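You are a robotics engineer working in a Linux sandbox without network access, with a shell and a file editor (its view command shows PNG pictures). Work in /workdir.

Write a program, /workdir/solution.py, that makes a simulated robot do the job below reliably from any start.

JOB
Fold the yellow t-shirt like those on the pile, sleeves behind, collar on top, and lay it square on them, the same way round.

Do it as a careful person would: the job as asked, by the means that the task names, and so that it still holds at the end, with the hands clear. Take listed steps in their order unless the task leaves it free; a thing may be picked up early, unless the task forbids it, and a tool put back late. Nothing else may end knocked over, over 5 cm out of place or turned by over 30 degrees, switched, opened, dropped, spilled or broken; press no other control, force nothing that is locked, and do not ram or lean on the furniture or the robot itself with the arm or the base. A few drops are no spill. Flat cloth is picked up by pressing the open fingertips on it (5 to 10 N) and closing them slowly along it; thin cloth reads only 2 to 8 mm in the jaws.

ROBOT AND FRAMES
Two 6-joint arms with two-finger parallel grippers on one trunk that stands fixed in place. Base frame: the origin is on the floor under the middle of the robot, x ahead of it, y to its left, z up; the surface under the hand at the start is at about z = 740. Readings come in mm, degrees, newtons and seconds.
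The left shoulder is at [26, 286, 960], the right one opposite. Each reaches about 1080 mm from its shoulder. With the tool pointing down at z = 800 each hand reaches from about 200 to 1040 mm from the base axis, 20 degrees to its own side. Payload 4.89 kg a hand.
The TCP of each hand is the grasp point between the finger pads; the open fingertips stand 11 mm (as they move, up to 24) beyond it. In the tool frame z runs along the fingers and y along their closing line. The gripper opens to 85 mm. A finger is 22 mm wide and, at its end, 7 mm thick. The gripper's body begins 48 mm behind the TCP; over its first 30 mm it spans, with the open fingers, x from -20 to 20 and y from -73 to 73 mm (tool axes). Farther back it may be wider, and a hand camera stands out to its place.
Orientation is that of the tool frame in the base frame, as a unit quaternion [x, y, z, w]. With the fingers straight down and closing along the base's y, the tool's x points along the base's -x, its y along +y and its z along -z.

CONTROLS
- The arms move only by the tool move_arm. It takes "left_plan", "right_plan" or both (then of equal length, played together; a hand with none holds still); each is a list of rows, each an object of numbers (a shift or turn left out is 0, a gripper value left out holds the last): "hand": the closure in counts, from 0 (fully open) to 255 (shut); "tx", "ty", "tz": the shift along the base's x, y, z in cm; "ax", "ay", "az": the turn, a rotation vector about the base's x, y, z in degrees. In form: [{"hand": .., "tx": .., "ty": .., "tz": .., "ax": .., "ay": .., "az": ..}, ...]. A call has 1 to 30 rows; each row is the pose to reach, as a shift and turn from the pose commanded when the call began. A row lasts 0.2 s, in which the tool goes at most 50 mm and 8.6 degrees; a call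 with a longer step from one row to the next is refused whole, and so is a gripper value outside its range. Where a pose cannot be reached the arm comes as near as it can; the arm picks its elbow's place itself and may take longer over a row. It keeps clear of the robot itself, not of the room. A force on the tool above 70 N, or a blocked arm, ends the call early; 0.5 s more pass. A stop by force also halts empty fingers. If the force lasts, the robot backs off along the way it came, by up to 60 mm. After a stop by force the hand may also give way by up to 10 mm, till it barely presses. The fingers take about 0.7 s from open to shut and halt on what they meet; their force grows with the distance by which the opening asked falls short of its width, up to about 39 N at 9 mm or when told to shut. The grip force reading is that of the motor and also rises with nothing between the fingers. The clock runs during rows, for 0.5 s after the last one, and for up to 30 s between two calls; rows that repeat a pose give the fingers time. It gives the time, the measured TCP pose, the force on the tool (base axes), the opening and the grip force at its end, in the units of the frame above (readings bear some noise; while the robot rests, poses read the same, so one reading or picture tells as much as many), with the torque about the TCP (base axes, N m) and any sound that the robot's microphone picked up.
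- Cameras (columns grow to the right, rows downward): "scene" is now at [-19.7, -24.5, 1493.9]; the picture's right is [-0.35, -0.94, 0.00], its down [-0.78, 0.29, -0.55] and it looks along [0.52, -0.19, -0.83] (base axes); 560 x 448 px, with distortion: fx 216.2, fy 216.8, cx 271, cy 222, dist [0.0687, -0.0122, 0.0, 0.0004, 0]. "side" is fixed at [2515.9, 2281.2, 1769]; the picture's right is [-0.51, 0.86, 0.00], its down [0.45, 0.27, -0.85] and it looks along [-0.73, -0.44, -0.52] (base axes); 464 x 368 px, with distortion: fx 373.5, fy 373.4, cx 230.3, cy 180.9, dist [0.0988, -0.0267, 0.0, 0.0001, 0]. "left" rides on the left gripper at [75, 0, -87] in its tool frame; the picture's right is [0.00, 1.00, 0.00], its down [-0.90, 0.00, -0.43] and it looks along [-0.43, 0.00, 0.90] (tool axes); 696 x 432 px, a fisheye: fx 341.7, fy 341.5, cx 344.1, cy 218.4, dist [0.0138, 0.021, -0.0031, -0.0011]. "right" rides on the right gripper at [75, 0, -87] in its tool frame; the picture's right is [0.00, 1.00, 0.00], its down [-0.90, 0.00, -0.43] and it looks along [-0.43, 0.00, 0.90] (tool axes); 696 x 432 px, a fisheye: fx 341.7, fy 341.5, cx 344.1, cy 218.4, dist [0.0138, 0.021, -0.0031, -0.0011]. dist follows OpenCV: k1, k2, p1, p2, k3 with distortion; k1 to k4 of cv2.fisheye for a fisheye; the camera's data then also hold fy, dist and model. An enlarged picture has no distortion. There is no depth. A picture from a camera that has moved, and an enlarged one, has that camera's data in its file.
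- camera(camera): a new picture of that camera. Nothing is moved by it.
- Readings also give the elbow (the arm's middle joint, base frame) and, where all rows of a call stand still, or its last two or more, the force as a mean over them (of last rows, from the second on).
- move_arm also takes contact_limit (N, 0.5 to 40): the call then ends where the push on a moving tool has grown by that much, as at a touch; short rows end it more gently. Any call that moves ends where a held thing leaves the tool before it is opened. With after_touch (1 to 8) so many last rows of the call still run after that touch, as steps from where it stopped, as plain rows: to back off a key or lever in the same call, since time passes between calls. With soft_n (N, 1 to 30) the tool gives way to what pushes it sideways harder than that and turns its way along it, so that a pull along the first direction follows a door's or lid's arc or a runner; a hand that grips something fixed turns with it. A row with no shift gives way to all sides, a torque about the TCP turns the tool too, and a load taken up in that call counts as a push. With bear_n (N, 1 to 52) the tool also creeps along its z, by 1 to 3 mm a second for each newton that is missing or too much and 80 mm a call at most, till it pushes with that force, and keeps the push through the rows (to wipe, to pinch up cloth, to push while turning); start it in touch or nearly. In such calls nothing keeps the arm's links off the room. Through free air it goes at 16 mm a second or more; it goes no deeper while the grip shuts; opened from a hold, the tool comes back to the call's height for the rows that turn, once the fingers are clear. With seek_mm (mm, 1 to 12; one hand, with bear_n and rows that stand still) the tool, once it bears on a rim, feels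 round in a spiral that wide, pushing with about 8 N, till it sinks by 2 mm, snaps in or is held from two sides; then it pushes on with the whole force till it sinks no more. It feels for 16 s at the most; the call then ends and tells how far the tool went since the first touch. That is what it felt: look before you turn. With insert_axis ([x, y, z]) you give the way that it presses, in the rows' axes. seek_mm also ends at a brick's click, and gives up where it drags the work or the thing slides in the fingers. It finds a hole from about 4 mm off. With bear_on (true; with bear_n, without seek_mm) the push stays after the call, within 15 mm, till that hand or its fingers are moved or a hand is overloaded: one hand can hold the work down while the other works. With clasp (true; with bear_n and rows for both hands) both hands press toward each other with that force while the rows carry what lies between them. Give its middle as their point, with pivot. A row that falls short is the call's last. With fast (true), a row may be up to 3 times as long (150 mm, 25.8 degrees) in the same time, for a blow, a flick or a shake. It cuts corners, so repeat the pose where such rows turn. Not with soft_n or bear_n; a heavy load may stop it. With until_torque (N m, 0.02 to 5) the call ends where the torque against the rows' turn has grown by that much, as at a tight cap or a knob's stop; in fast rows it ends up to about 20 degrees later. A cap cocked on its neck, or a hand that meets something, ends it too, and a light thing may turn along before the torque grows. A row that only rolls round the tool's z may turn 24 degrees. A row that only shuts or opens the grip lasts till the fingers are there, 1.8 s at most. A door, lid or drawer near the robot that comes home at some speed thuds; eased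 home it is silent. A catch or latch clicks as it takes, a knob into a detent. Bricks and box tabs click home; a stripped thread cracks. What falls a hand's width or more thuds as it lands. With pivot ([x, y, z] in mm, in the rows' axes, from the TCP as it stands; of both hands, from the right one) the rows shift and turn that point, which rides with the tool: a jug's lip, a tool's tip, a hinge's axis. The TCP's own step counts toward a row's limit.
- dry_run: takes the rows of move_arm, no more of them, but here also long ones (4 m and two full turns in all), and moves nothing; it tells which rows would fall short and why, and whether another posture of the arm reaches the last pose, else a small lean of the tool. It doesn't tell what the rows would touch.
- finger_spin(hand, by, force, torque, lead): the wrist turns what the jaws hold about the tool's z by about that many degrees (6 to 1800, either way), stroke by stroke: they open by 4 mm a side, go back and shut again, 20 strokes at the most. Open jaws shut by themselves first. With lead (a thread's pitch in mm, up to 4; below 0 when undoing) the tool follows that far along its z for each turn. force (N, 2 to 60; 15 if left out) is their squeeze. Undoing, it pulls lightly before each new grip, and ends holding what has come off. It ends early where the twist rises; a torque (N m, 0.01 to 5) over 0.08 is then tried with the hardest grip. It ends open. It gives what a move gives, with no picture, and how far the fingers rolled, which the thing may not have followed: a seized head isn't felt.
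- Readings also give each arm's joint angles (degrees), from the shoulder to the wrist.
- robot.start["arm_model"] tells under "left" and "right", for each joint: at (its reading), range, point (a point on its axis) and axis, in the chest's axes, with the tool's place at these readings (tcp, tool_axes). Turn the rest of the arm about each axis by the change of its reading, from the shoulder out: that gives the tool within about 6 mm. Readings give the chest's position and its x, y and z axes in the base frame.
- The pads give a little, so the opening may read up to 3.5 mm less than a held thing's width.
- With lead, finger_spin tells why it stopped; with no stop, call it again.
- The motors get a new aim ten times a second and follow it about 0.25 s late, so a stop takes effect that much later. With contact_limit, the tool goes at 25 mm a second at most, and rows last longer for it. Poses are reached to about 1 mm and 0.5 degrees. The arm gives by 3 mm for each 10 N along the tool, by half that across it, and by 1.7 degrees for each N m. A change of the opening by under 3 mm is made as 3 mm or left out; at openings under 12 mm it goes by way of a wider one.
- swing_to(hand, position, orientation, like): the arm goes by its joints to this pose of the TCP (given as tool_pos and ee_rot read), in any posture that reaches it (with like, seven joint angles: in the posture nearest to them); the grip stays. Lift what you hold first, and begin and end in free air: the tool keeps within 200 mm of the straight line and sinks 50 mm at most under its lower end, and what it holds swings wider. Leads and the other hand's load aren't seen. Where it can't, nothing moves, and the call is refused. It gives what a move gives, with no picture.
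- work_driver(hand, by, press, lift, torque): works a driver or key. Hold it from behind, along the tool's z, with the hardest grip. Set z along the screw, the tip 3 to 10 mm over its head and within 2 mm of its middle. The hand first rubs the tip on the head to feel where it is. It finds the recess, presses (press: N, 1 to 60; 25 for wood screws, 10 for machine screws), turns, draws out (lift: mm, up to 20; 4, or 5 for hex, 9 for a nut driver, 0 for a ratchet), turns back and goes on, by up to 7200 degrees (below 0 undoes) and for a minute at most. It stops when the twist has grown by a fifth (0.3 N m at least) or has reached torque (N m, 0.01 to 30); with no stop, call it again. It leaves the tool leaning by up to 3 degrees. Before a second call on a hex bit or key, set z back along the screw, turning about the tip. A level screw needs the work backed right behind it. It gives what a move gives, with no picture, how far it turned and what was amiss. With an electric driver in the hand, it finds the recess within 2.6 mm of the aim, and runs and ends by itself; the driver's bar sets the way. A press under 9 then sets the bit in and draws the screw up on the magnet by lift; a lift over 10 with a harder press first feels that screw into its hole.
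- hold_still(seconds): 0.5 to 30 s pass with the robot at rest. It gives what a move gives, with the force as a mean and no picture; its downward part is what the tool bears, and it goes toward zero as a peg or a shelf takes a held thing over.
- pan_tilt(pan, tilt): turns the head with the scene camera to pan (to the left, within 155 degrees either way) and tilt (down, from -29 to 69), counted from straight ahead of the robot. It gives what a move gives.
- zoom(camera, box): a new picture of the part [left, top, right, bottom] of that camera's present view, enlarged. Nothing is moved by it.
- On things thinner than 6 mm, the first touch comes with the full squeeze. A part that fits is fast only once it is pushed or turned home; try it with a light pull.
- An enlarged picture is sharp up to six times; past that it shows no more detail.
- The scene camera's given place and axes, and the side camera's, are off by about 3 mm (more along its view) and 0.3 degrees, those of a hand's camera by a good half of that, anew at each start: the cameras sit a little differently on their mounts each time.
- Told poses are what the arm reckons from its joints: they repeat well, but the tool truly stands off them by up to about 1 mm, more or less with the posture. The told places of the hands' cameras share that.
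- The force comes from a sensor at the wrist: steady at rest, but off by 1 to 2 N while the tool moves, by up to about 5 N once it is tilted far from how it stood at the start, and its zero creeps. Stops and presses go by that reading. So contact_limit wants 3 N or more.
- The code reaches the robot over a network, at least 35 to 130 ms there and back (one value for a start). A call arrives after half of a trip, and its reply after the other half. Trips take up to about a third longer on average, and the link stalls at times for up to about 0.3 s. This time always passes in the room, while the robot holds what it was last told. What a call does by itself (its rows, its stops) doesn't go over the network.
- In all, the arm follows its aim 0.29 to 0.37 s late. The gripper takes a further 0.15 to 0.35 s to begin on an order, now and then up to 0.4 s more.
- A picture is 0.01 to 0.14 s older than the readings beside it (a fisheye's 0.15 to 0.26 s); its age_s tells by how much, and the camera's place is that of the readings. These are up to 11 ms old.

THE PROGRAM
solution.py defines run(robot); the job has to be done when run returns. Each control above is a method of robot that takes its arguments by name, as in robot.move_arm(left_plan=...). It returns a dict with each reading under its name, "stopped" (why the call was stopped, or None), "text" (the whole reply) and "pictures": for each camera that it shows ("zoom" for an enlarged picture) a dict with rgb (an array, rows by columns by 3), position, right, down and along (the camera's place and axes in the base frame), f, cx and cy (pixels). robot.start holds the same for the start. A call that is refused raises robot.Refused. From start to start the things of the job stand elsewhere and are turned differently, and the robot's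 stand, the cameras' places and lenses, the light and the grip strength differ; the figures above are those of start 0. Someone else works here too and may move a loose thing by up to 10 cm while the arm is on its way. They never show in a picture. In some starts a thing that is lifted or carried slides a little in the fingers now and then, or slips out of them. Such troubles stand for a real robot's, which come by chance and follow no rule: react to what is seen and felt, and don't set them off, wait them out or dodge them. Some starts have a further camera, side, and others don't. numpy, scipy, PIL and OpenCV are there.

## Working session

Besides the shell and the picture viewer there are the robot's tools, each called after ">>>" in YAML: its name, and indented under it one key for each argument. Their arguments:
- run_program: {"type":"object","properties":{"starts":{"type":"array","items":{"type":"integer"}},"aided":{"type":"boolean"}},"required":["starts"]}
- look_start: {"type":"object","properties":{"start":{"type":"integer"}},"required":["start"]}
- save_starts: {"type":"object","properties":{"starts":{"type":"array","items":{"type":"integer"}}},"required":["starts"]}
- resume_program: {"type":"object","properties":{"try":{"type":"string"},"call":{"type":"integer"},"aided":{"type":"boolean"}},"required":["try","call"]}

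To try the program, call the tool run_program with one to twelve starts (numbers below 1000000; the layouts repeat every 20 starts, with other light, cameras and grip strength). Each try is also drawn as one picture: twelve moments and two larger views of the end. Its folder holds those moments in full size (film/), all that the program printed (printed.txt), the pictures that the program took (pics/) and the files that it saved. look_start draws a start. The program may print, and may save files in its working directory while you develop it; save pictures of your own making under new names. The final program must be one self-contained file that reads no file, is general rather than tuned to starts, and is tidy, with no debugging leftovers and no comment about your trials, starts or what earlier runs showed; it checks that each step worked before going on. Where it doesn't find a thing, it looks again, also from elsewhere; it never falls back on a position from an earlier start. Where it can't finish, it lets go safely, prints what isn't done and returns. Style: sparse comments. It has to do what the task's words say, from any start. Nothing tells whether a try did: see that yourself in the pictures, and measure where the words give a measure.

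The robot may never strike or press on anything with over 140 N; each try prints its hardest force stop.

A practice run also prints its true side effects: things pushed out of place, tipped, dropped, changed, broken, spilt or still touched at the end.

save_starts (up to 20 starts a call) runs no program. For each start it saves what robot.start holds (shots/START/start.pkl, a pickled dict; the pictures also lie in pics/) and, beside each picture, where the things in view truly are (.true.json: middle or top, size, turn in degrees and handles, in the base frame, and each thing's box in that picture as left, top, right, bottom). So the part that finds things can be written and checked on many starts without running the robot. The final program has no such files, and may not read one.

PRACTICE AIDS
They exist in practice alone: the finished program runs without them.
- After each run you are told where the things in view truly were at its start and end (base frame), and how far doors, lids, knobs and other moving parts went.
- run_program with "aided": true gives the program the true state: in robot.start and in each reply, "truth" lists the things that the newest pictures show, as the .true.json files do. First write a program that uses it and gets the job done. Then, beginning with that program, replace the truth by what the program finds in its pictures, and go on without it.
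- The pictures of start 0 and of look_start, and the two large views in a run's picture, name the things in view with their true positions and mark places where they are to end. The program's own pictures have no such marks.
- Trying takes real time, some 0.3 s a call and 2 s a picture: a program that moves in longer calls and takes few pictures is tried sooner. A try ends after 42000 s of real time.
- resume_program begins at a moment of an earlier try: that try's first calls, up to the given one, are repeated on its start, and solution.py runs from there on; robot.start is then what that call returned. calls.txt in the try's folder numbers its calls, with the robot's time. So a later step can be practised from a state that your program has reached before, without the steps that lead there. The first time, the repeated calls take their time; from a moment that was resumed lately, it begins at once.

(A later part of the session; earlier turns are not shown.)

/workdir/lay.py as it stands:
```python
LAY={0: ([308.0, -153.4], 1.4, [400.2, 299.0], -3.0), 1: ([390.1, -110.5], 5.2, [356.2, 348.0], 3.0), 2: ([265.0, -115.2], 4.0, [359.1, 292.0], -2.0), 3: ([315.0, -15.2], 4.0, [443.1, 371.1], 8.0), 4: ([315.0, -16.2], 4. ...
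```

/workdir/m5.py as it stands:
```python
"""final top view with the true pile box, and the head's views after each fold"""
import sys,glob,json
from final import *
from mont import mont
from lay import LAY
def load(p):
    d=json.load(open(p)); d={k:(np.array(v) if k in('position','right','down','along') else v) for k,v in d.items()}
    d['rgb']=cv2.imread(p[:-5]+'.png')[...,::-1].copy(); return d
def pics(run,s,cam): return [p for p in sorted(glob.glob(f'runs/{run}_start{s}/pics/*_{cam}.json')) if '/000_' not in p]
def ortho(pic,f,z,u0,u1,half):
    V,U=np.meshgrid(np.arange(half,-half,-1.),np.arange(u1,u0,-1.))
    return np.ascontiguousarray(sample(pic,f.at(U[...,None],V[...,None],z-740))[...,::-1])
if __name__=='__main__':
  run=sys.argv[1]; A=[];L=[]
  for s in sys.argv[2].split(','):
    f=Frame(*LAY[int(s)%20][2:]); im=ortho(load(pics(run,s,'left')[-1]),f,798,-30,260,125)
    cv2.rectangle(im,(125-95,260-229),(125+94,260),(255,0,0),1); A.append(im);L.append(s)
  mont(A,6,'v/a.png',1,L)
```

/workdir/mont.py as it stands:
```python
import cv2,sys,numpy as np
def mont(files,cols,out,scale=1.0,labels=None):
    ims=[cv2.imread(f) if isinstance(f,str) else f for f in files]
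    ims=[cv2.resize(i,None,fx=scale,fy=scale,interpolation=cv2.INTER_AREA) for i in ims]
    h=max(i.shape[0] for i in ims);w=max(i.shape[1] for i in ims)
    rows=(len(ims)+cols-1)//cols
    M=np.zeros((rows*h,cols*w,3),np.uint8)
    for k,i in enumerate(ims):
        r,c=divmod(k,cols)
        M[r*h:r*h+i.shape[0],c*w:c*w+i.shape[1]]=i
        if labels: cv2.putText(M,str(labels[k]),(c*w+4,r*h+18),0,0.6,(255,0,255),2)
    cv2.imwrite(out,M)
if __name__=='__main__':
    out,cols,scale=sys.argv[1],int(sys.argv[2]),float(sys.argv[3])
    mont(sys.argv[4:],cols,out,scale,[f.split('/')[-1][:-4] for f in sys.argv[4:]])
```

View /workdir/v/b.png

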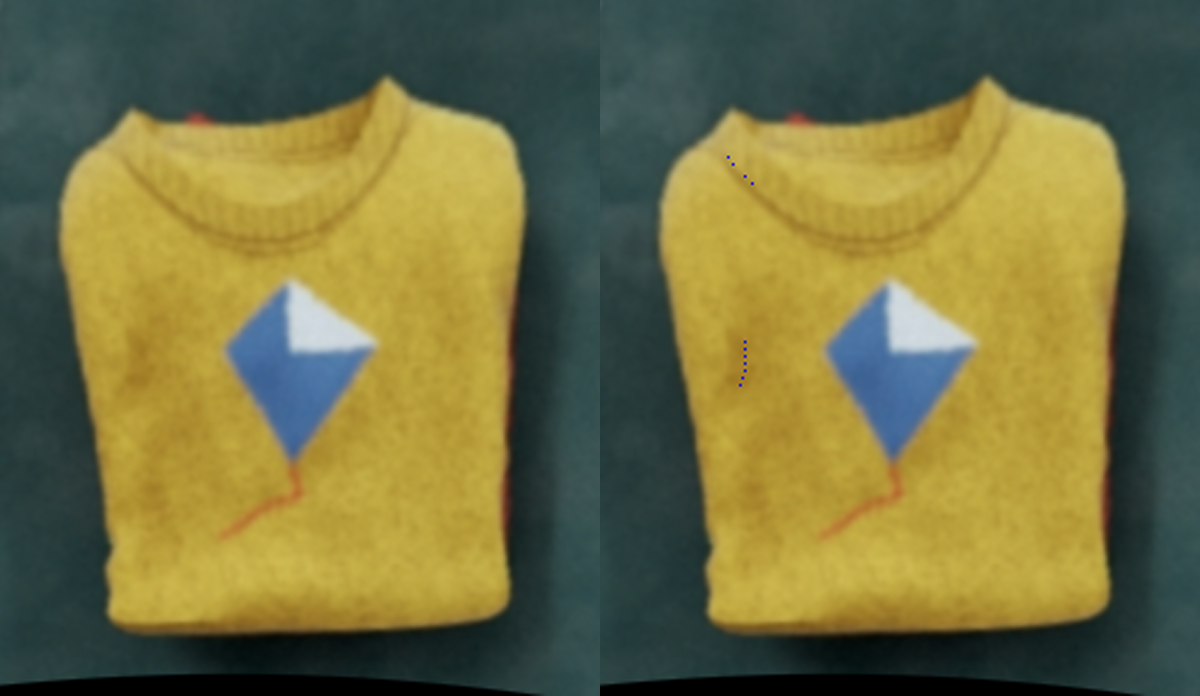

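View /workdir/runs/082_start807/film.png

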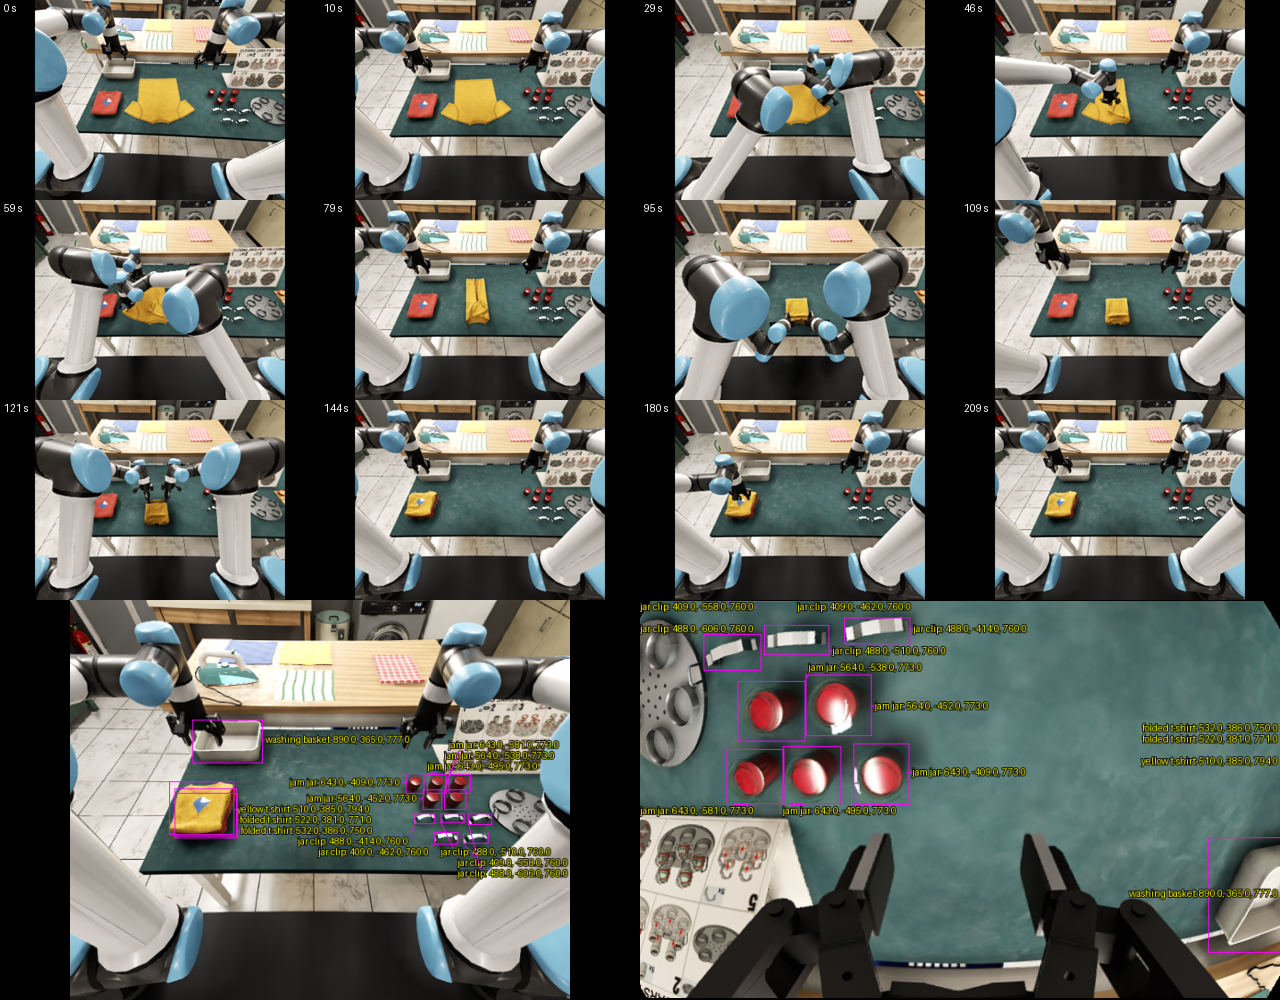

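>>> run_program:
  starts: [123441,250005,314167,402209,517310,628311,733312,841113,905514,96616,187718,299999]

```text
start 123441: the program ran to its end; ended at 195 s after 166 calls; force stops 0; side effects: none; picture: runs/083_start123441/film.png
truly, at the start (base frame, mm): yellow t-shirt middle [609.0, -91.0, 742.0], its own corners (two of the hem, then the upper outer ends) [[825.0, 96.0, 742.0], [854.0, -236.0, 742.0], [517.0, -352.0, 743.0], [472.0, 151.0, 743.0]], the middle of its top edge [407.0, -109.0, 742.0], 100% lying open; jam jar middle [643.0, -459.0, 773.0], turned -90.0 degrees; jar clip middle [488.0, -464.0, 760.0], turned -84.0 degrees; jam jar middle [564.0, -502.0, 773.0], turned -90.0 degrees; folded t-shirt middle [470.0, 354.0, 771.0], turned -87.0 degrees; folded t-shirt middle [481.0, 359.0, 750.0], turned -90.0 degrees; jam jar middle [643.0, -545.0, 773.0], turned -90.0 degrees; jar clip middle [409.0, -512.0, 760.0], turned -97.0 degrees; jar clip middle [488.0, -560.0, 760.0], turned -94.0 degrees; jam jar middle [564.0, -588.0, 773.0], turned -90.0 degrees; jam jar middle [643.0, -631.0, 773.0], turned -90.0 degrees; jar clip middle [409.0, -608.0, 760.0], turned -87.0 degrees
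truly, at the end (base frame, mm): yellow t-shirt middle [451.0, 353.0, 794.0], its own corners (two of the hem, then the upper outer ends) [[537.0, 365.0, 801.0], [560.0, 327.0, 785.0], [484.0, 413.0, 792.0], [505.0, 296.0, 800.0]], the middle of its top edge [563.0, 356.0, 787.0], 26% lying open; jam jar middle [643.0, -459.0, 773.0], turned -90.0 degrees; folded t-shirt middle [470.0, 354.0, 771.0], turned -87.0 degrees; folded t-shirt middle [481.0, 359.0, 750.0], turned -90.0 degrees; jam jar middle [564.0, -502.0, 773.0], turned -90.0 degrees; jar clip middle [488.0, -464.0, 760.0], turned -84.0 degrees; jam jar middle [643.0, -545.0, 773.0], turned -90.0 degrees; jam jar middle [564.0, -588.0, 773.0], turned -90.0 degrees; jar clip middle [488.0, -560.0, 760.0], turned -94.0 degrees; jar clip middle [409.0, -512.0, 760.0], turned -97.0 degrees; washing basket middle [890.0, 315.0, 777.0], turned -88.0 degrees; jam jar middle [643.0, -631.0, 773.0], turned -90.0 degrees; jar clip middle [409.0, -608.0, 760.0], turned -87.0 degrees; jar clip middle [488.0, -656.0, 760.0], turned -81.0 degrees
The shirt measures 224 x 176 mm, the pile 218 x 177 mm; edges within 12 mm, turned by 1 degrees.

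start 250005: the program ran to its end; ended at 202 s after 163 calls; force stops 0; side effects: none; picture: runs/083_start250005/film.png
truly, at the start (base frame, mm): yellow t-shirt middle [540.0, 2.0, 742.0], its own corners (two of the hem, then the upper outer ends) [[758.0, 185.0, 742.0], [783.0, -147.0, 742.0], [444.0, -259.0, 743.0], [407.0, 245.0, 743.0]], the middle of its top edge [338.0, -14.0, 742.0], 100% lying open; jam jar middle [593.0, -359.0, 773.0], turned -90.0 degrees; jam jar middle [514.0, -402.0, 773.0], turned -90.0 degrees; jam jar middle [593.0, -445.0, 773.0], turned -90.0 degrees; jar clip middle [438.0, -364.0, 760.0], turned -84.0 degrees; folded t-shirt middle [546.0, 440.0, 771.0], turned -88.0 degrees; jam jar middle [514.0, -488.0, 773.0], turned -90.0 degrees; folded t-shirt middle [556.0, 444.0, 750.0], turned -91.0 degrees; jar clip middle [438.0, -460.0, 760.0], turned -94.0 degrees; jam jar middle [593.0, -531.0, 773.0], turned -90.0 degrees; jar clip middle [359.0, -412.0, 760.0], turned -97.0 degrees; washing basket middle [840.0, 415.0, 777.0], turned -88.0 degrees; jar clip middle [438.0, -556.0, 760.0], turned -81.0 degrees; jar clip middle [359.0, -508.0, 760.0], turned -87.0 degrees
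truly, at the end (base frame, mm): yellow t-shirt middle [534.0, 444.0, 794.0], its own corners (two of the hem, then the upper outer ends) [[618.0, 481.0, 787.0], [604.0, 408.0, 787.0], [597.0, 502.0, 799.0], [593.0, 390.0, 799.0]], the middle of its top edge [659.0, 455.0, 783.0], 27% lying open; jam jar middle [593.0, -359.0, 773.0], turned -90.0 degrees; jam jar middle [514.0, -402.0, 773.0], turned -90.0 degrees; jam jar middle [593.0, -445.0, 773.0], turned -90.0 degrees; folded t-shirt middle [546.0, 440.0, 771.0], turned -88.0 degrees; folded t-shirt middle [556.0, 444.0, 750.0], turned -91.0 degrees; jar clip middle [438.0, -364.0, 760.0], turned -84.0 degrees; jam jar middle [514.0, -488.0, 773.0], turned -90.0 degrees; jam jar middle [593.0, -531.0, 773.0], turned -90.0 degrees; jar clip middle [438.0, -460.0, 760.0], turned -94.0 degrees; jar clip middle [359.0, -412.0, 760.0], turned -97.0 degrees; washing basket middle [840.0, 415.0, 777.0], turned -88.0 degrees; jar clip middle [438.0, -556.0, 760.0], turned -81.0 degrees; jar clip middle [359.0, -508.0, 760.0], turned -87.0 degrees
The shirt measures 238 x 171 mm, the pile 218 x 177 mm; edges within 12 mm, turned by 0 degrees.

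start 314167: the program ran to its end; ended at 192 s after 155 calls; force stops 0; side effects: none; picture: runs/083_start314167/film.png
truly, at the start (base frame, mm): yellow t-shirt middle [584.0, 0.0, 742.0], its own corners (two of the hem, then the upper outer ends) [[803.0, 182.0, 742.0], [827.0, -150.0, 742.0], [487.0, -260.0, 743.0], [452.0, 244.0, 743.0]], the middle of its top edge [382.0, -14.0, 742.0], 100% lying open; folded t-shirt middle [522.0, 381.0, 771.0], turned -88.0 degrees; jam jar middle [643.0, -409.0, 773.0], turned -90.0 degrees; folded t-shirt middle [532.0, 386.0, 750.0], turned -91.0 degrees; jam jar middle [564.0, -452.0, 773.0], turned -90.0 degrees; jar clip middle [488.0, -413.0, 760.0], turned -84.0 degrees; jam jar middle [643.0, -495.0, 773.0], turned -90.0 degrees; jam jar middle [564.0, -538.0, 773.0], turned -90.0 degrees; jar clip middle [488.0, -510.0, 760.0], turned -94.0 degrees; jar clip middle [409.0, -462.0, 760.0], turned -97.0 degrees; jam jar middle [643.0, -581.0, 773.0], turned -90.0 degrees; jar clip middle [409.0, -558.0, 760.0], turned -87.0 degrees; jar clip middle [488.0, -606.0, 760.0], turned -81.0 degrees; washing basket middle [890.0, 365.0, 777.0], turned -88.0 degrees
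truly, at the end (base frame, mm): yellow t-shirt middle [510.0, 387.0, 793.0], its own corners (two of the hem, then the upper outer ends) [[610.0, 427.0, 787.0], [615.0, 362.0, 790.0], [560.0, 446.0, 795.0], [544.0, 325.0, 795.0]], the middle of its top edge [623.0, 414.0, 783.0], 26% lying open; jam jar middle [643.0, -409.0, 773.0], turned -90.0 degrees; folded t-shirt middle [522.0, 381.0, 771.0], turned -88.0 degrees; jam jar middle [564.0, -452.0, 773.0], turned -90.0 degrees; folded t-shirt middle [532.0, 386.0, 750.0], turned -91.0 degrees; jar clip middle [488.0, -413.0, 760.0], turned -84.0 degrees; jam jar middle [643.0, -495.0, 773.0], turned -90.0 degrees; jam jar middle [564.0, -538.0, 773.0], turned -90.0 degrees; jar clip middle [488.0, -510.0, 760.0], turned -94.0 degrees; jar clip middle [409.0, -462.0, 760.0], turned -97.0 degrees; jam jar middle [643.0, -581.0, 773.0], turned -90.0 degrees; washing basket middle [890.0, 365.0, 777.0], turned -88.0 degrees; jar clip middle [409.0, -558.0, 760.0], turned -87.0 degrees; jar clip middle [488.0, -606.0, 760.0], turned -81.0 degrees
The shirt measures 229 x 171 mm, the pile 219 x 177 mm; edges within 12 mm, turned by 2 degrees.

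start 402209: the program ran to its end; ended at 209 s after 161 calls; force stops 0; side effects: none; picture: runs/083_start402209/film.png
truly, at the start (base frame, mm): yellow t-shirt middle [634.0, 0.0, 742.0], its own corners (two of the hem, then the upper outer ends) [[853.0, 182.0, 742.0], [877.0, -150.0, 742.0], [537.0, -260.0, 743.0], [502.0, 243.0, 743.0]], the middle of its top edge [432.0, -15.0, 742.0], 100% lying open; jam jar middle [693.0, -409.0, 773.0], turned -90.0 degrees; jam jar middle [614.0, -452.0, 773.0], turned -90.0 degrees; jar clip middle [538.0, -414.0, 760.0], turned -84.0 degrees; folded t-shirt middle [623.0, 394.0, 771.0], turned -88.0 degrees; folded t-shirt middle [634.0, 399.0, 750.0], turned -90.0 degrees; jam jar middle [693.0, -495.0, 773.0], turned -90.0 degrees; jar clip middle [459.0, -462.0, 760.0], turned -97.0 degrees; jar clip middle [538.0, -510.0, 760.0], turned -94.0 degrees; jam jar middle [614.0, -538.0, 773.0], turned -90.0 degrees; jam jar middle [693.0, -581.0, 773.0], turned -90.0 degrees
truly, at the end (base frame, mm): yellow t-shirt middle [607.0, 395.0, 794.0], its own corners (two of the hem, then the upper outer ends) [[699.0, 434.0, 786.0], [702.0, 370.0, 786.0], [648.0, 452.0, 797.0], [664.0, 341.0, 792.0]], the middle of its top edge [722.0, 407.0, 783.0], 26% lying open; folded t-shirt middle [623.0, 394.0, 771.0], turned -88.0 degrees; jam jar middle [693.0, -409.0, 773.0], turned -90.0 degrees; jam jar middle [614.0, -452.0, 773.0], turned -90.0 degrees; jar clip middle [538.0, -414.0, 760.0], turned -84.0 degrees; folded t-shirt middle [634.0, 399.0, 750.0], turned -90.0 degrees; jam jar middle [693.0, -495.0, 773.0], turned -90.0 degrees; jar clip middle [538.0, -510.0, 760.0], turned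 -94.0 degrees; jar clip middle [459.0, -462.0, 760.0], turned -97.0 degrees; jam jar middle [614.0, -538.0, 773.0], turned -90.0 degrees; jam jar middle [693.0, -581.0, 773.0], turned -90.0 degrees; jar clip middle [459.0, -558.0, 760.0], turned -87.0 degrees; jar clip middle [538.0, -606.0, 760.0], turned -81.0 degrees; washing basket middle [940.0, 365.0, 777.0], turned -88.0 degrees
The shirt measures 226 x 173 mm, the pile 218 x 176 mm; edges within 11 mm, turned by 3 degrees.

start 517310: the program ran to its end; ended at 199 s after 162 calls; force stops 0; side effects: none; picture: runs/083_start517310/film.png
truly, at the start (base frame, mm): yellow t-shirt middle [584.0, -100.0, 742.0], its own corners (two of the hem, then the upper outer ends) [[803.0, 82.0, 742.0], [827.0, -250.0, 742.0], [487.0, -360.0, 743.0], [452.0, 143.0, 743.0]], the middle of its top edge [382.0, -115.0, 742.0], 100% lying open; folded t-shirt middle [480.0, 262.0, 771.0], turned -75.0 degrees; folded t-shirt middle [490.0, 274.0, 750.0], turned -78.0 degrees; washing basket middle [890.0, 265.0, 777.0], turned -88.0 degrees; jar clip middle [488.0, -514.0, 760.0], turned -84.0 degrees; jam jar middle [564.0, -552.0, 773.0], turned -90.0 degrees; jam jar middle [643.0, -509.0, 773.0], turned -90.0 degrees; jar clip middle [409.0, -562.0, 760.0], turned -97.0 degrees; jar clip middle [488.0, -610.0, 760.0], turned -94.0 degrees; jam jar middle [643.0, -595.0, 773.0], turned -90.0 degrees; jam jar middle [564.0, -638.0, 773.0], turned -90.0 degrees; jar clip middle [409.0, -658.0, 760.0], turned -87.0 degrees
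truly, at the end (base frame, mm): yellow t-shirt middle [468.0, 260.0, 793.0], its own corners (two of the hem, then the upper outer ends) [[551.0, 296.0, 788.0], [568.0, 256.0, 786.0], [489.0, 336.0, 794.0], [533.0, 219.0, 796.0]], the middle of its top edge [581.0, 289.0, 783.0], 27% lying open; folded t-shirt middle [480.0, 262.0, 771.0], turned -75.0 degrees; folded t-shirt middle [490.0, 274.0, 750.0], turned -78.0 degrees; jam jar middle [643.0, -509.0, 773.0], turned -90.0 degrees; jam jar middle [564.0, -552.0, 773.0], turned -90.0 degrees; jar clip middle [488.0, -514.0, 760.0], turned -84.0 degrees; jam jar middle [643.0, -595.0, 773.0], turned -90.0 degrees; washing basket middle [890.0, 265.0, 777.0], turned -88.0 degrees; jar clip middle [409.0, -562.0, 760.0], turned -97.0 degrees; jar clip middle [488.0, -610.0, 760.0], turned -94.0 degrees; jam jar middle [564.0, -638.0, 773.0], turned -90.0 degrees; jam jar middle [643.0, -681.0, 773.0], turned -90.0 degrees
The shirt measures 231 x 171 mm, the pile 219 x 177 mm; edges within 6 mm, turned by 1 degrees.

start 628311: the program ran to its end; ended at 190 s after 164 calls; force stops 0; side effects: none; picture: runs/083_start628311/film.png
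truly, at the start (base frame, mm): yellow t-shirt middle [555.0, -61.0, 742.0], its own corners (two of the hem, then the upper outer ends) [[754.0, 143.0, 742.0], [812.0, -185.0, 742.0], [486.0, -329.0, 743.0], [398.0, 167.0, 743.0]], the middle of its top edge [355.0, -96.0, 742.0], 100% lying open; folded t-shirt middle [465.0, 363.0, 771.0], turned -84.0 degrees; folded t-shirt middle [477.0, 372.0, 750.0], turned -86.0 degrees; washing basket middle [840.0, 365.0, 777.0], turned -88.0 degrees; jam jar middle [593.0, -409.0, 773.0], turned -90.0 degrees; jar clip middle [438.0, -414.0, 760.0], turned -84.0 degrees; jam jar middle [514.0, -452.0, 773.0], turned -90.0 degrees; jam jar middle [593.0, -495.0, 773.0], turned -90.0 degrees; jar clip middle [359.0, -462.0, 760.0], turned -97.0 degrees; jar clip middle [438.0, -510.0, 760.0], turned -94.0 degrees; jam jar middle [514.0, -538.0, 773.0], turned -90.0 degrees
truly, at the end (base frame, mm): yellow t-shirt middle [452.0, 363.0, 793.0], its own corners (two of the hem, then the upper outer ends) [[546.0, 398.0, 789.0], [555.0, 341.0, 784.0], [473.0, 427.0, 792.0], [506.0, 313.0, 800.0]], the middle of its top edge [564.0, 375.0, 786.0], 26% lying open; jam jar middle [593.0, -409.0, 773.0], turned -90.0 degrees; folded t-shirt middle [465.0, 363.0, 771.0], turned -84.0 degrees; jam jar middle [514.0, -452.0, 773.0], turned -90.0 degrees; jam jar middle [593.0, -495.0, 773.0], turned -90.0 degrees; folded t-shirt middle [477.0, 372.0, 750.0], turned -86.0 degrees; jar clip middle [438.0, -414.0, 760.0], turned -84.0 degrees; jam jar middle [514.0, -538.0, 773.0], turned -90.0 degrees; jam jar middle [593.0, -581.0, 773.0], turned -90.0 degrees; jar clip middle [438.0, -510.0, 760.0], turned -94.0 degrees; washing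 basket middle [840.0, 365.0, 777.0], turned -88.0 degrees; jar clip middle [359.0, -462.0, 760.0], turned -97.0 degrees; jar clip middle [438.0, -606.0, 760.0], turned -81.0 degrees; jar clip middle [359.0, -558.0, 760.0], turned -87.0 degrees
The shirt measures 222 x 175 mm, the pile 217 x 176 mm; edges within 6 mm, turned by 1 degrees.

start 733312: the program ran to its end; ended at 196 s after 162 calls; force stops 0; side effects: none; picture: runs/083_start733312/film.png
truly, at the start (base frame, mm): yellow t-shirt middle [544.0, -67.0, 742.0], its own corners (two of the hem, then the upper outer ends) [[755.0, 125.0, 742.0], [793.0, -205.0, 742.0], [459.0, -331.0, 743.0], [401.0, 171.0, 743.0]], the middle of its top edge [342.0, -90.0, 742.0], 100% lying open; washing basket middle [840.0, 365.0, 777.0], turned -88.0 degrees; folded t-shirt middle [422.0, 374.0, 771.0], turned -98.0 degrees; folded t-shirt middle [432.0, 370.0, 750.0], turned -100.0 degrees; jam jar middle [593.0, -409.0, 773.0], turned -90.0 degrees; jar clip middle [438.0, -414.0, 760.0], turned -84.0 degrees; jam jar middle [514.0, -452.0, 773.0], turned -90.0 degrees; jam jar middle [593.0, -495.0, 773.0], turned -90.0 degrees
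truly, at the end (base frame, mm): yellow t-shirt middle [409.0, 381.0, 793.0], its own corners (two of the hem, then the upper outer ends) [[510.0, 390.0, 790.0], [512.0, 334.0, 791.0], [458.0, 436.0, 791.0], [448.0, 317.0, 796.0]], the middle of its top edge [520.0, 364.0, 787.0], 26% lying open; jam jar middle [593.0, -409.0, 773.0], turned -90.0 degrees; jam jar middle [514.0, -452.0, 773.0], turned -90.0 degrees; jam jar middle [593.0, -495.0, 773.0], turned -90.0 degrees; folded t-shirt middle [422.0, 374.0, 771.0], turned -98.0 degrees; jar clip middle [438.0, -414.0, 760.0], turned -84.0 degrees; folded t-shirt middle [432.0, 370.0, 750.0], turned -100.0 degrees; jam jar middle [514.0, -538.0, 773.0], turned -90.0 degrees; jam jar middle [593.0, -581.0, 773.0], turned -90.0 degrees; jar clip middle [438.0, -510.0, 760.0], turned -94.0 degrees; washing basket middle [840.0, 365.0, 777.0], turned -88.0 degrees; jar clip middle [359.0, -462.0, 760.0], turned -97.0 degrees; jar clip middle [438.0, -606.0, 760.0], turned -81.0 degrees; jar clip middle [359.0, -558.0, 760.0], turned -87.0 degrees
The shirt measures 225 x 175 mm, the pile 218 x 177 mm; edges within 7 mm, turned by -2 degrees.

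start 841113: the program ran to its end; ended at 188 s after 165 calls; force stops 0; side effects: none; picture: runs/083_start841113/film.png
truly, at the start (base frame, mm): yellow t-shirt middle [589.0, -148.0, 742.0], its own corners (two of the hem, then the upper outer ends) [[804.0, 40.0, 742.0], [835.0, -292.0, 742.0], [498.0, -409.0, 743.0], [451.0, 93.0, 743.0]], the middle of its top edge [387.0, -166.0, 742.0], 100% lying open; jam jar middle [593.0, -509.0, 773.0], turned -90.0 degrees; folded t-shirt middle [499.0, 282.0, 771.0], turned -88.0 degrees; jam jar middle [514.0, -552.0, 773.0], turned -90.0 degrees; jar clip middle [438.0, -514.0, 760.0], turned -84.0 degrees; folded t-shirt middle [510.0, 287.0, 750.0], turned -90.0 degrees; jam jar middle [593.0, -595.0, 773.0], turned -90.0 degrees; washing basket middle [840.0, 265.0, 777.0], turned -88.0 degrees; jam jar middle [514.0, -638.0, 773.0], turned -90.0 degrees; jar clip middle [438.0, -610.0, 760.0], turned -94.0 degrees; jar clip middle [359.0, -562.0, 760.0], turned -97.0 degrees; jam jar middle [593.0, -681.0, 773.0], turned -90.0 degrees; jar clip middle [359.0, -658.0, 760.0], turned -87.0 degrees; jar clip middle [438.0, -706.0, 760.0], turned -81.0 degrees
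truly, at the end (base frame, mm): yellow t-shirt middle [484.0, 282.0, 793.0], its own corners (two of the hem, then the upper outer ends) [[573.0, 304.0, 789.0], [575.0, 240.0, 789.0], [525.0, 344.0, 792.0], [546.0, 241.0, 797.0]], the middle of its top edge [600.0, 292.0, 783.0], 28% lying open; folded t-shirt middle [499.0, 282.0, 771.0], turned -88.0 degrees; folded t-shirt middle [510.0, 287.0, 750.0], turned -90.0 degrees; jam jar middle [593.0, -509.0, 773.0], turned -90.0 degrees; jam jar middle [514.0, -552.0, 773.0], turned -90.0 degrees; jar clip middle [438.0, -514.0, 760.0], turned -84.0 degrees; washing basket middle [840.0, 265.0, 777.0], turned -88.0 degrees; jam jar middle [593.0, -595.0, 773.0], turned -90.0 degrees; jam jar middle [514.0, -638.0, 773.0], turned -90.0 degrees; jar clip middle [438.0, -610.0, 760.0], turned -94.0 degrees; jar clip middle [359.0, -562.0, 760.0], turned -97.0 degrees; jam jar middle [593.0, -681.0, 773.0], turned -90.0 degrees
The shirt measures 229 x 179 mm, the pile 218 x 177 mm; edges within 10 mm, turned by 1 degrees.

start 905514: the program ran to its end; ended at 187 s after 155 calls; force stops 0; side effects: none; picture: runs/083_start905514/film.png
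truly, at the start (base frame, mm): yellow t-shirt middle [568.0, 45.0, 742.0], its own corners (two of the hem, then the upper outer ends) [[768.0, 248.0, 742.0], [824.0, -80.0, 742.0], [497.0, -223.0, 743.0], [412.0, 275.0, 743.0]], the middle of its top edge [368.0, 11.0, 742.0], 100% lying open; jam jar middle [643.0, -309.0, 773.0], turned -90.0 degrees; jam jar middle [564.0, -352.0, 773.0], turned -90.0 degrees; folded t-shirt middle [528.0, 469.0, 771.0], turned -86.0 degrees; jar clip middle [488.0, -313.0, 760.0], turned -84.0 degrees; jam jar middle [643.0, -395.0, 773.0], turned -90.0 degrees; folded t-shirt middle [541.0, 476.0, 750.0], turned -88.0 degrees; jam jar middle [564.0, -438.0, 773.0], turned -90.0 degrees; jar clip middle [488.0, -410.0, 760.0], turned -94.0 degrees; jar clip middle [409.0, -362.0, 760.0], turned -97.0 degrees; jam jar middle [643.0, -481.0, 773.0], turned -90.0 degrees; jar clip middle [409.0, -458.0, 760.0], turned -87.0 degrees; jar clip middle [488.0, -506.0, 760.0], turned -81.0 degrees
truly, at the end (base frame, mm): yellow t-shirt middle [519.0, 470.0, 793.0], its own corners (two of the hem, then the upper outer ends) [[616.0, 505.0, 792.0], [620.0, 442.0, 795.0], [558.0, 535.0, 798.0], [561.0, 410.0, 795.0]], the middle of its top edge [627.0, 489.0, 788.0], 26% lying open; jam jar middle [564.0, -352.0, 773.0], turned -90.0 degrees; jam jar middle [643.0, -309.0, 773.0], turned -90.0 degrees; jam jar middle [643.0, -395.0, 773.0], turned -90.0 degrees; jam jar middle [564.0, -438.0, 773.0], turned -90.0 degrees; jar clip middle [488.0, -313.0, 760.0], turned -84.0 degrees; jar clip middle [488.0, -410.0, 760.0], turned -94.0 degrees; jam jar middle [643.0, -481.0, 773.0], turned -90.0 degrees; folded t-shirt middle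 [528.0, 469.0, 771.0], turned -86.0 degrees; folded t-shirt middle [541.0, 476.0, 750.0], turned -88.0 degrees; jar clip middle [409.0, -362.0, 760.0], turned -97.0 degrees; jar clip middle [488.0, -506.0, 760.0], turned -81.0 degrees; jar clip middle [409.0, -458.0, 760.0], turned -87.0 degrees; washing basket middle [890.0, 465.0, 777.0], turned -88.0 degrees; cooker rack middle [520.0, -680.0, 761.0], turned -90.0 degrees; leaflet middle [819.0, -680.0, 873.0], turned -90.0 degrees
The shirt measures 223 x 175 mm, the pile 218 x 177 mm; edges within 6 mm, turned by 1 degrees.

start 96616: the program ran to its end; ended at 78 s after 72 calls; force stops 0; side effects: none; picture: runs/083_start96616/film.png
truly, at the start (base frame, mm): yellow t-shirt middle [645.0, -53.0, 742.0], its own corners (two of the hem, then the upper outer ends) [[876.0, 114.0, 742.0], [877.0, -219.0, 742.0], [531.0, -306.0, 743.0], [530.0, 199.0, 743.0]], the middle of its top edge [442.0, -53.0, 742.0], 100% lying open; folded t-shirt middle [659.0, 362.0, 771.0], turned -94.0 degrees; jam jar middle [693.0, -409.0, 773.0], turned -90.0 degrees; folded t-shirt middle [669.0, 361.0, 750.0], turned -97.0 degrees; jam jar middle [614.0, -452.0, 773.0], turned -90.0 degrees; jar clip middle [538.0, -414.0, 760.0], turned -84.0 degrees; jam jar middle [693.0, -495.0, 773.0], turned -90.0 degrees; jam jar middle [614.0, -538.0, 773.0], turned -90.0 degrees; jar clip middle [538.0, -510.0, 760.0], turned -94.0 degrees; jar clip middle [459.0, -462.0, 760.0], turned -97.0 degrees; jam jar middle [693.0, -581.0, 773.0], turned -90.0 degrees
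truly, at the end (base frame, mm): yellow t-shirt middle [652.0, -62.0, 747.0], its own corners (two of the hem, then the upper outer ends) [[875.0, -54.0, 750.0], [877.0, -74.0, 757.0], [543.0, 14.0, 753.0], [537.0, -134.0, 766.0]], the middle of its top edge [451.0, -52.0, 742.0], 47% lying open; jam jar middle [693.0, -409.0, 773.0], turned -90.0 degrees; washing basket middle [940.0, 365.0, 777.0], turned -88.0 degrees; jam jar middle [693.0, -495.0, 773.0], turned -90.0 degrees; jam jar middle [614.0, -452.0, 773.0], turned -90.0 degrees; napkin middle [1299.0, 31.0, 860.0], its own corners [[1455.0, -128.0, 861.0], [1457.0, 175.0, 861.0], [1153.0, 183.0, 861.0], [1151.0, -119.0, 861.0]], 100% lying open; folded t-shirt middle [659.0, 362.0, 771.0], turned -94.0 degrees; folded t-shirt middle [669.0, 361.0, 750.0], turned -97.0 degrees
Stopped: a move ended 43 mm short. Not done: folding the shirt across, laying it square on the pile.
The hands couldn't be cleared: a move ended 90 mm short.

start 187718: the program ran to its end; ended at 201 s after 158 calls; force stops 0; side effects: none; picture: runs/083_start187718/film.png
truly, at the start (base frame, mm): yellow t-shirt middle [534.0, 50.0, 742.0], its own corners (two of the hem, then the upper outer ends) [[753.0, 232.0, 742.0], [777.0, -100.0, 742.0], [437.0, -210.0, 743.0], [402.0, 293.0, 743.0]], the middle of its top edge [332.0, 35.0, 742.0], 100% lying open; jam jar middle [593.0, -359.0, 773.0], turned -90.0 degrees; folded t-shirt middle [514.0, 406.0, 771.0], turned -79.0 degrees; jam jar middle [514.0, -402.0, 773.0], turned -90.0 degrees; folded t-shirt middle [525.0, 419.0, 750.0], turned -81.0 degrees; jam jar middle [593.0, -445.0, 773.0], turned -90.0 degrees; jar clip middle [438.0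, -364.0, 760.0], turned -84.0 degrees; washing basket middle [840.0, 415.0, 777.0], turned -88.0 degrees; jam jar middle [514.0, -488.0, 773.0], turned -90.0 degrees; jar clip middle [438.0, -460.0, 760.0], turned -94.0 degrees; jam jar middle [593.0, -531.0, 773.0], turned -90.0 degrees; jar clip middle [359.0, -412.0, 760.0], turned -97.0 degrees
truly, at the end (base frame, mm): yellow t-shirt middle [508.0, 403.0, 793.0], its own corners (two of the hem, then the upper outer ends) [[590.0, 467.0, 788.0], [594.0, 409.0, 789.0], [555.0, 463.0, 799.0], [566.0, 356.0, 793.0]], the middle of its top edge [626.0, 422.0, 783.0], 28% lying open; jam jar middle [593.0, -359.0, 773.0], turned -90.0 degrees; jam jar middle [514.0, -402.0, 773.0], turned -90.0 degrees; jam jar middle [593.0, -445.0, 773.0], turned -90.0 degrees; folded t-shirt middle [514.0, 406.0, 771.0], turned -79.0 degrees; folded t-shirt middle [524.0, 419.0, 750.0], turned -81.0 degrees; jam jar middle [514.0, -488.0, 773.0], turned -90.0 degrees; jar clip middle [438.0, -364.0, 760.0], turned -84.0 degrees; jam jar middle [593.0, -531.0, 773.0], turned -90.0 degrees; jar clip middle [438.0, -460.0, 760.0], turned -94.0 degrees; jar clip middle [359.0, -412.0, 760.0], turned -97.0 degrees; washing basket middle [840.0, 415.0, 777.0], turned -88.0 degrees; jar clip middle [438.0, -556.0, 760.0], turned -81.0 degrees; jar clip middle [359.0, -508.0, 760.0], turned -87.0 degrees
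The shirt measures 230 x 181 mm, the pile 219 x 177 mm; edges within 11 mm, turned by -1 degrees.

start 299999: the program ran to its end; ended at 194 s after 161 calls; force stops 0; side effects: none; picture: runs/083_start299999/film.png
truly, at the start (base frame, mm): yellow t-shirt middle [513.0, -17.0, 742.0], its own corners (two of the hem, then the upper outer ends) [[730.0, 168.0, 742.0], [757.0, -163.0, 742.0], [419.0, -277.0, 743.0], [378.0, 226.0, 743.0]], the middle of its top edge [311.0, -33.0, 742.0], 100% lying open; folded t-shirt middle [466.0, 426.0, 771.0], turned -96.0 degrees; jam jar middle [543.0, -359.0, 773.0], turned -90.0 degrees; folded t-shirt middle [475.0, 423.0, 750.0], turned -98.0 degrees; jam jar middle [464.0, -402.0, 773.0], turned -90.0 degrees; jam jar middle [543.0, -445.0, 773.0], turned -90.0 degrees; jar clip middle [388.0, -364.0, 760.0], turned -84.0 degrees; washing basket middle [790.0, 415.0, 777.0], turned -88.0 degrees; jam jar middle [464.0, -488.0, 773.0], turned -90.0 degrees; jar clip middle [388.0, -460.0, 760.0], turned -94.0 degrees; jam jar middle [543.0, -531.0, 773.0], turned -90.0 degrees; jar clip middle [309.0, -412.0, 760.0], turned -97.0 degrees
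truly, at the end (base frame, mm): yellow t-shirt middle [455.0, 431.0, 794.0], its own corners (two of the hem, then the upper outer ends) [[548.0, 444.0, 789.0], [533.0, 379.0, 792.0], [511.0, 487.0, 797.0], [489.0, 374.0, 791.0]], the middle of its top edge [574.0, 421.0, 783.0], 27% lying open; jam jar middle [543.0, -359.0, 773.0], turned -90.0 degrees; jam jar middle [543.0, -445.0, 773.0], turned -90.0 degrees; jam jar middle [464.0, -402.0, 773.0], turned -90.0 degrees; folded t-shirt middle [466.0, 426.0, 771.0], turned -96.0 degrees; folded t-shirt middle [475.0, 423.0, 750.0], turned -98.0 degrees; jam jar middle [464.0, -488.0, 773.0], turned -90.0 degrees; jam jar middle [543.0, -531.0, 773.0], turned -90.0 degrees; washing basket middle [790.0, 415.0, 777.0], turned -88.0 degrees; jar clip middle [388.0, -364.0, 760.0], turned -84.0 degrees; jar clip middle [388.0, -460.0, 760.0], turned -94.0 degrees; jar clip middle [309.0, -412.0, 760.0], turned -97.0 degrees; jar clip middle [388.0, -556.0, 760.0], turned -81.0 degrees; jar clip middle [309.0, -508.0, 760.0], turned -87.0 degrees
The shirt measures 230 x 176 mm, the pile 219 x 177 mm; edges within 7 mm, turned by 0 degrees.
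```

```bash
cd /workdir; python3 m5.py 083 123441,250005,314167,402209,517310,628311,733312,841113,905514,187718,299999; cut -c1-260 runs/083_start96616/calls.txt | tail -32
```

```text
41 38.0 s dry_run
42 41.0 s move_arm
43 44.7 s move_arm
44 47.2 s move_arm
45 47.4 s camera
46 47.8 s zoom
47 48.0 s dry_run
48 51.5 s move_arm
49 51.6 s camera
50 53.0 s hold_still
51 53.1 s camera
52 53.2 s camera
53 54.5 s move_arm
54 55.9 s move_arm
55 58.0 s move_arm
56 58.1 s dry_run
57 58.2 s dry_run
58 61.7 s move_arm
59 61.8 s dry_run
60 65.2 s move_arm
61 65.2 s dry_run
62 68.2 s move_arm
63 68.2 s camera
64 68.6 s zoom
65 68.7 s camera
66 69.1 s zoom
67 69.2 s dry_run
68 69.3 s dry_run
69 69.4 s dry_run
70 72.7 s move_arm
71 75.9 s move_arm
72 78.1 s move_arm
```

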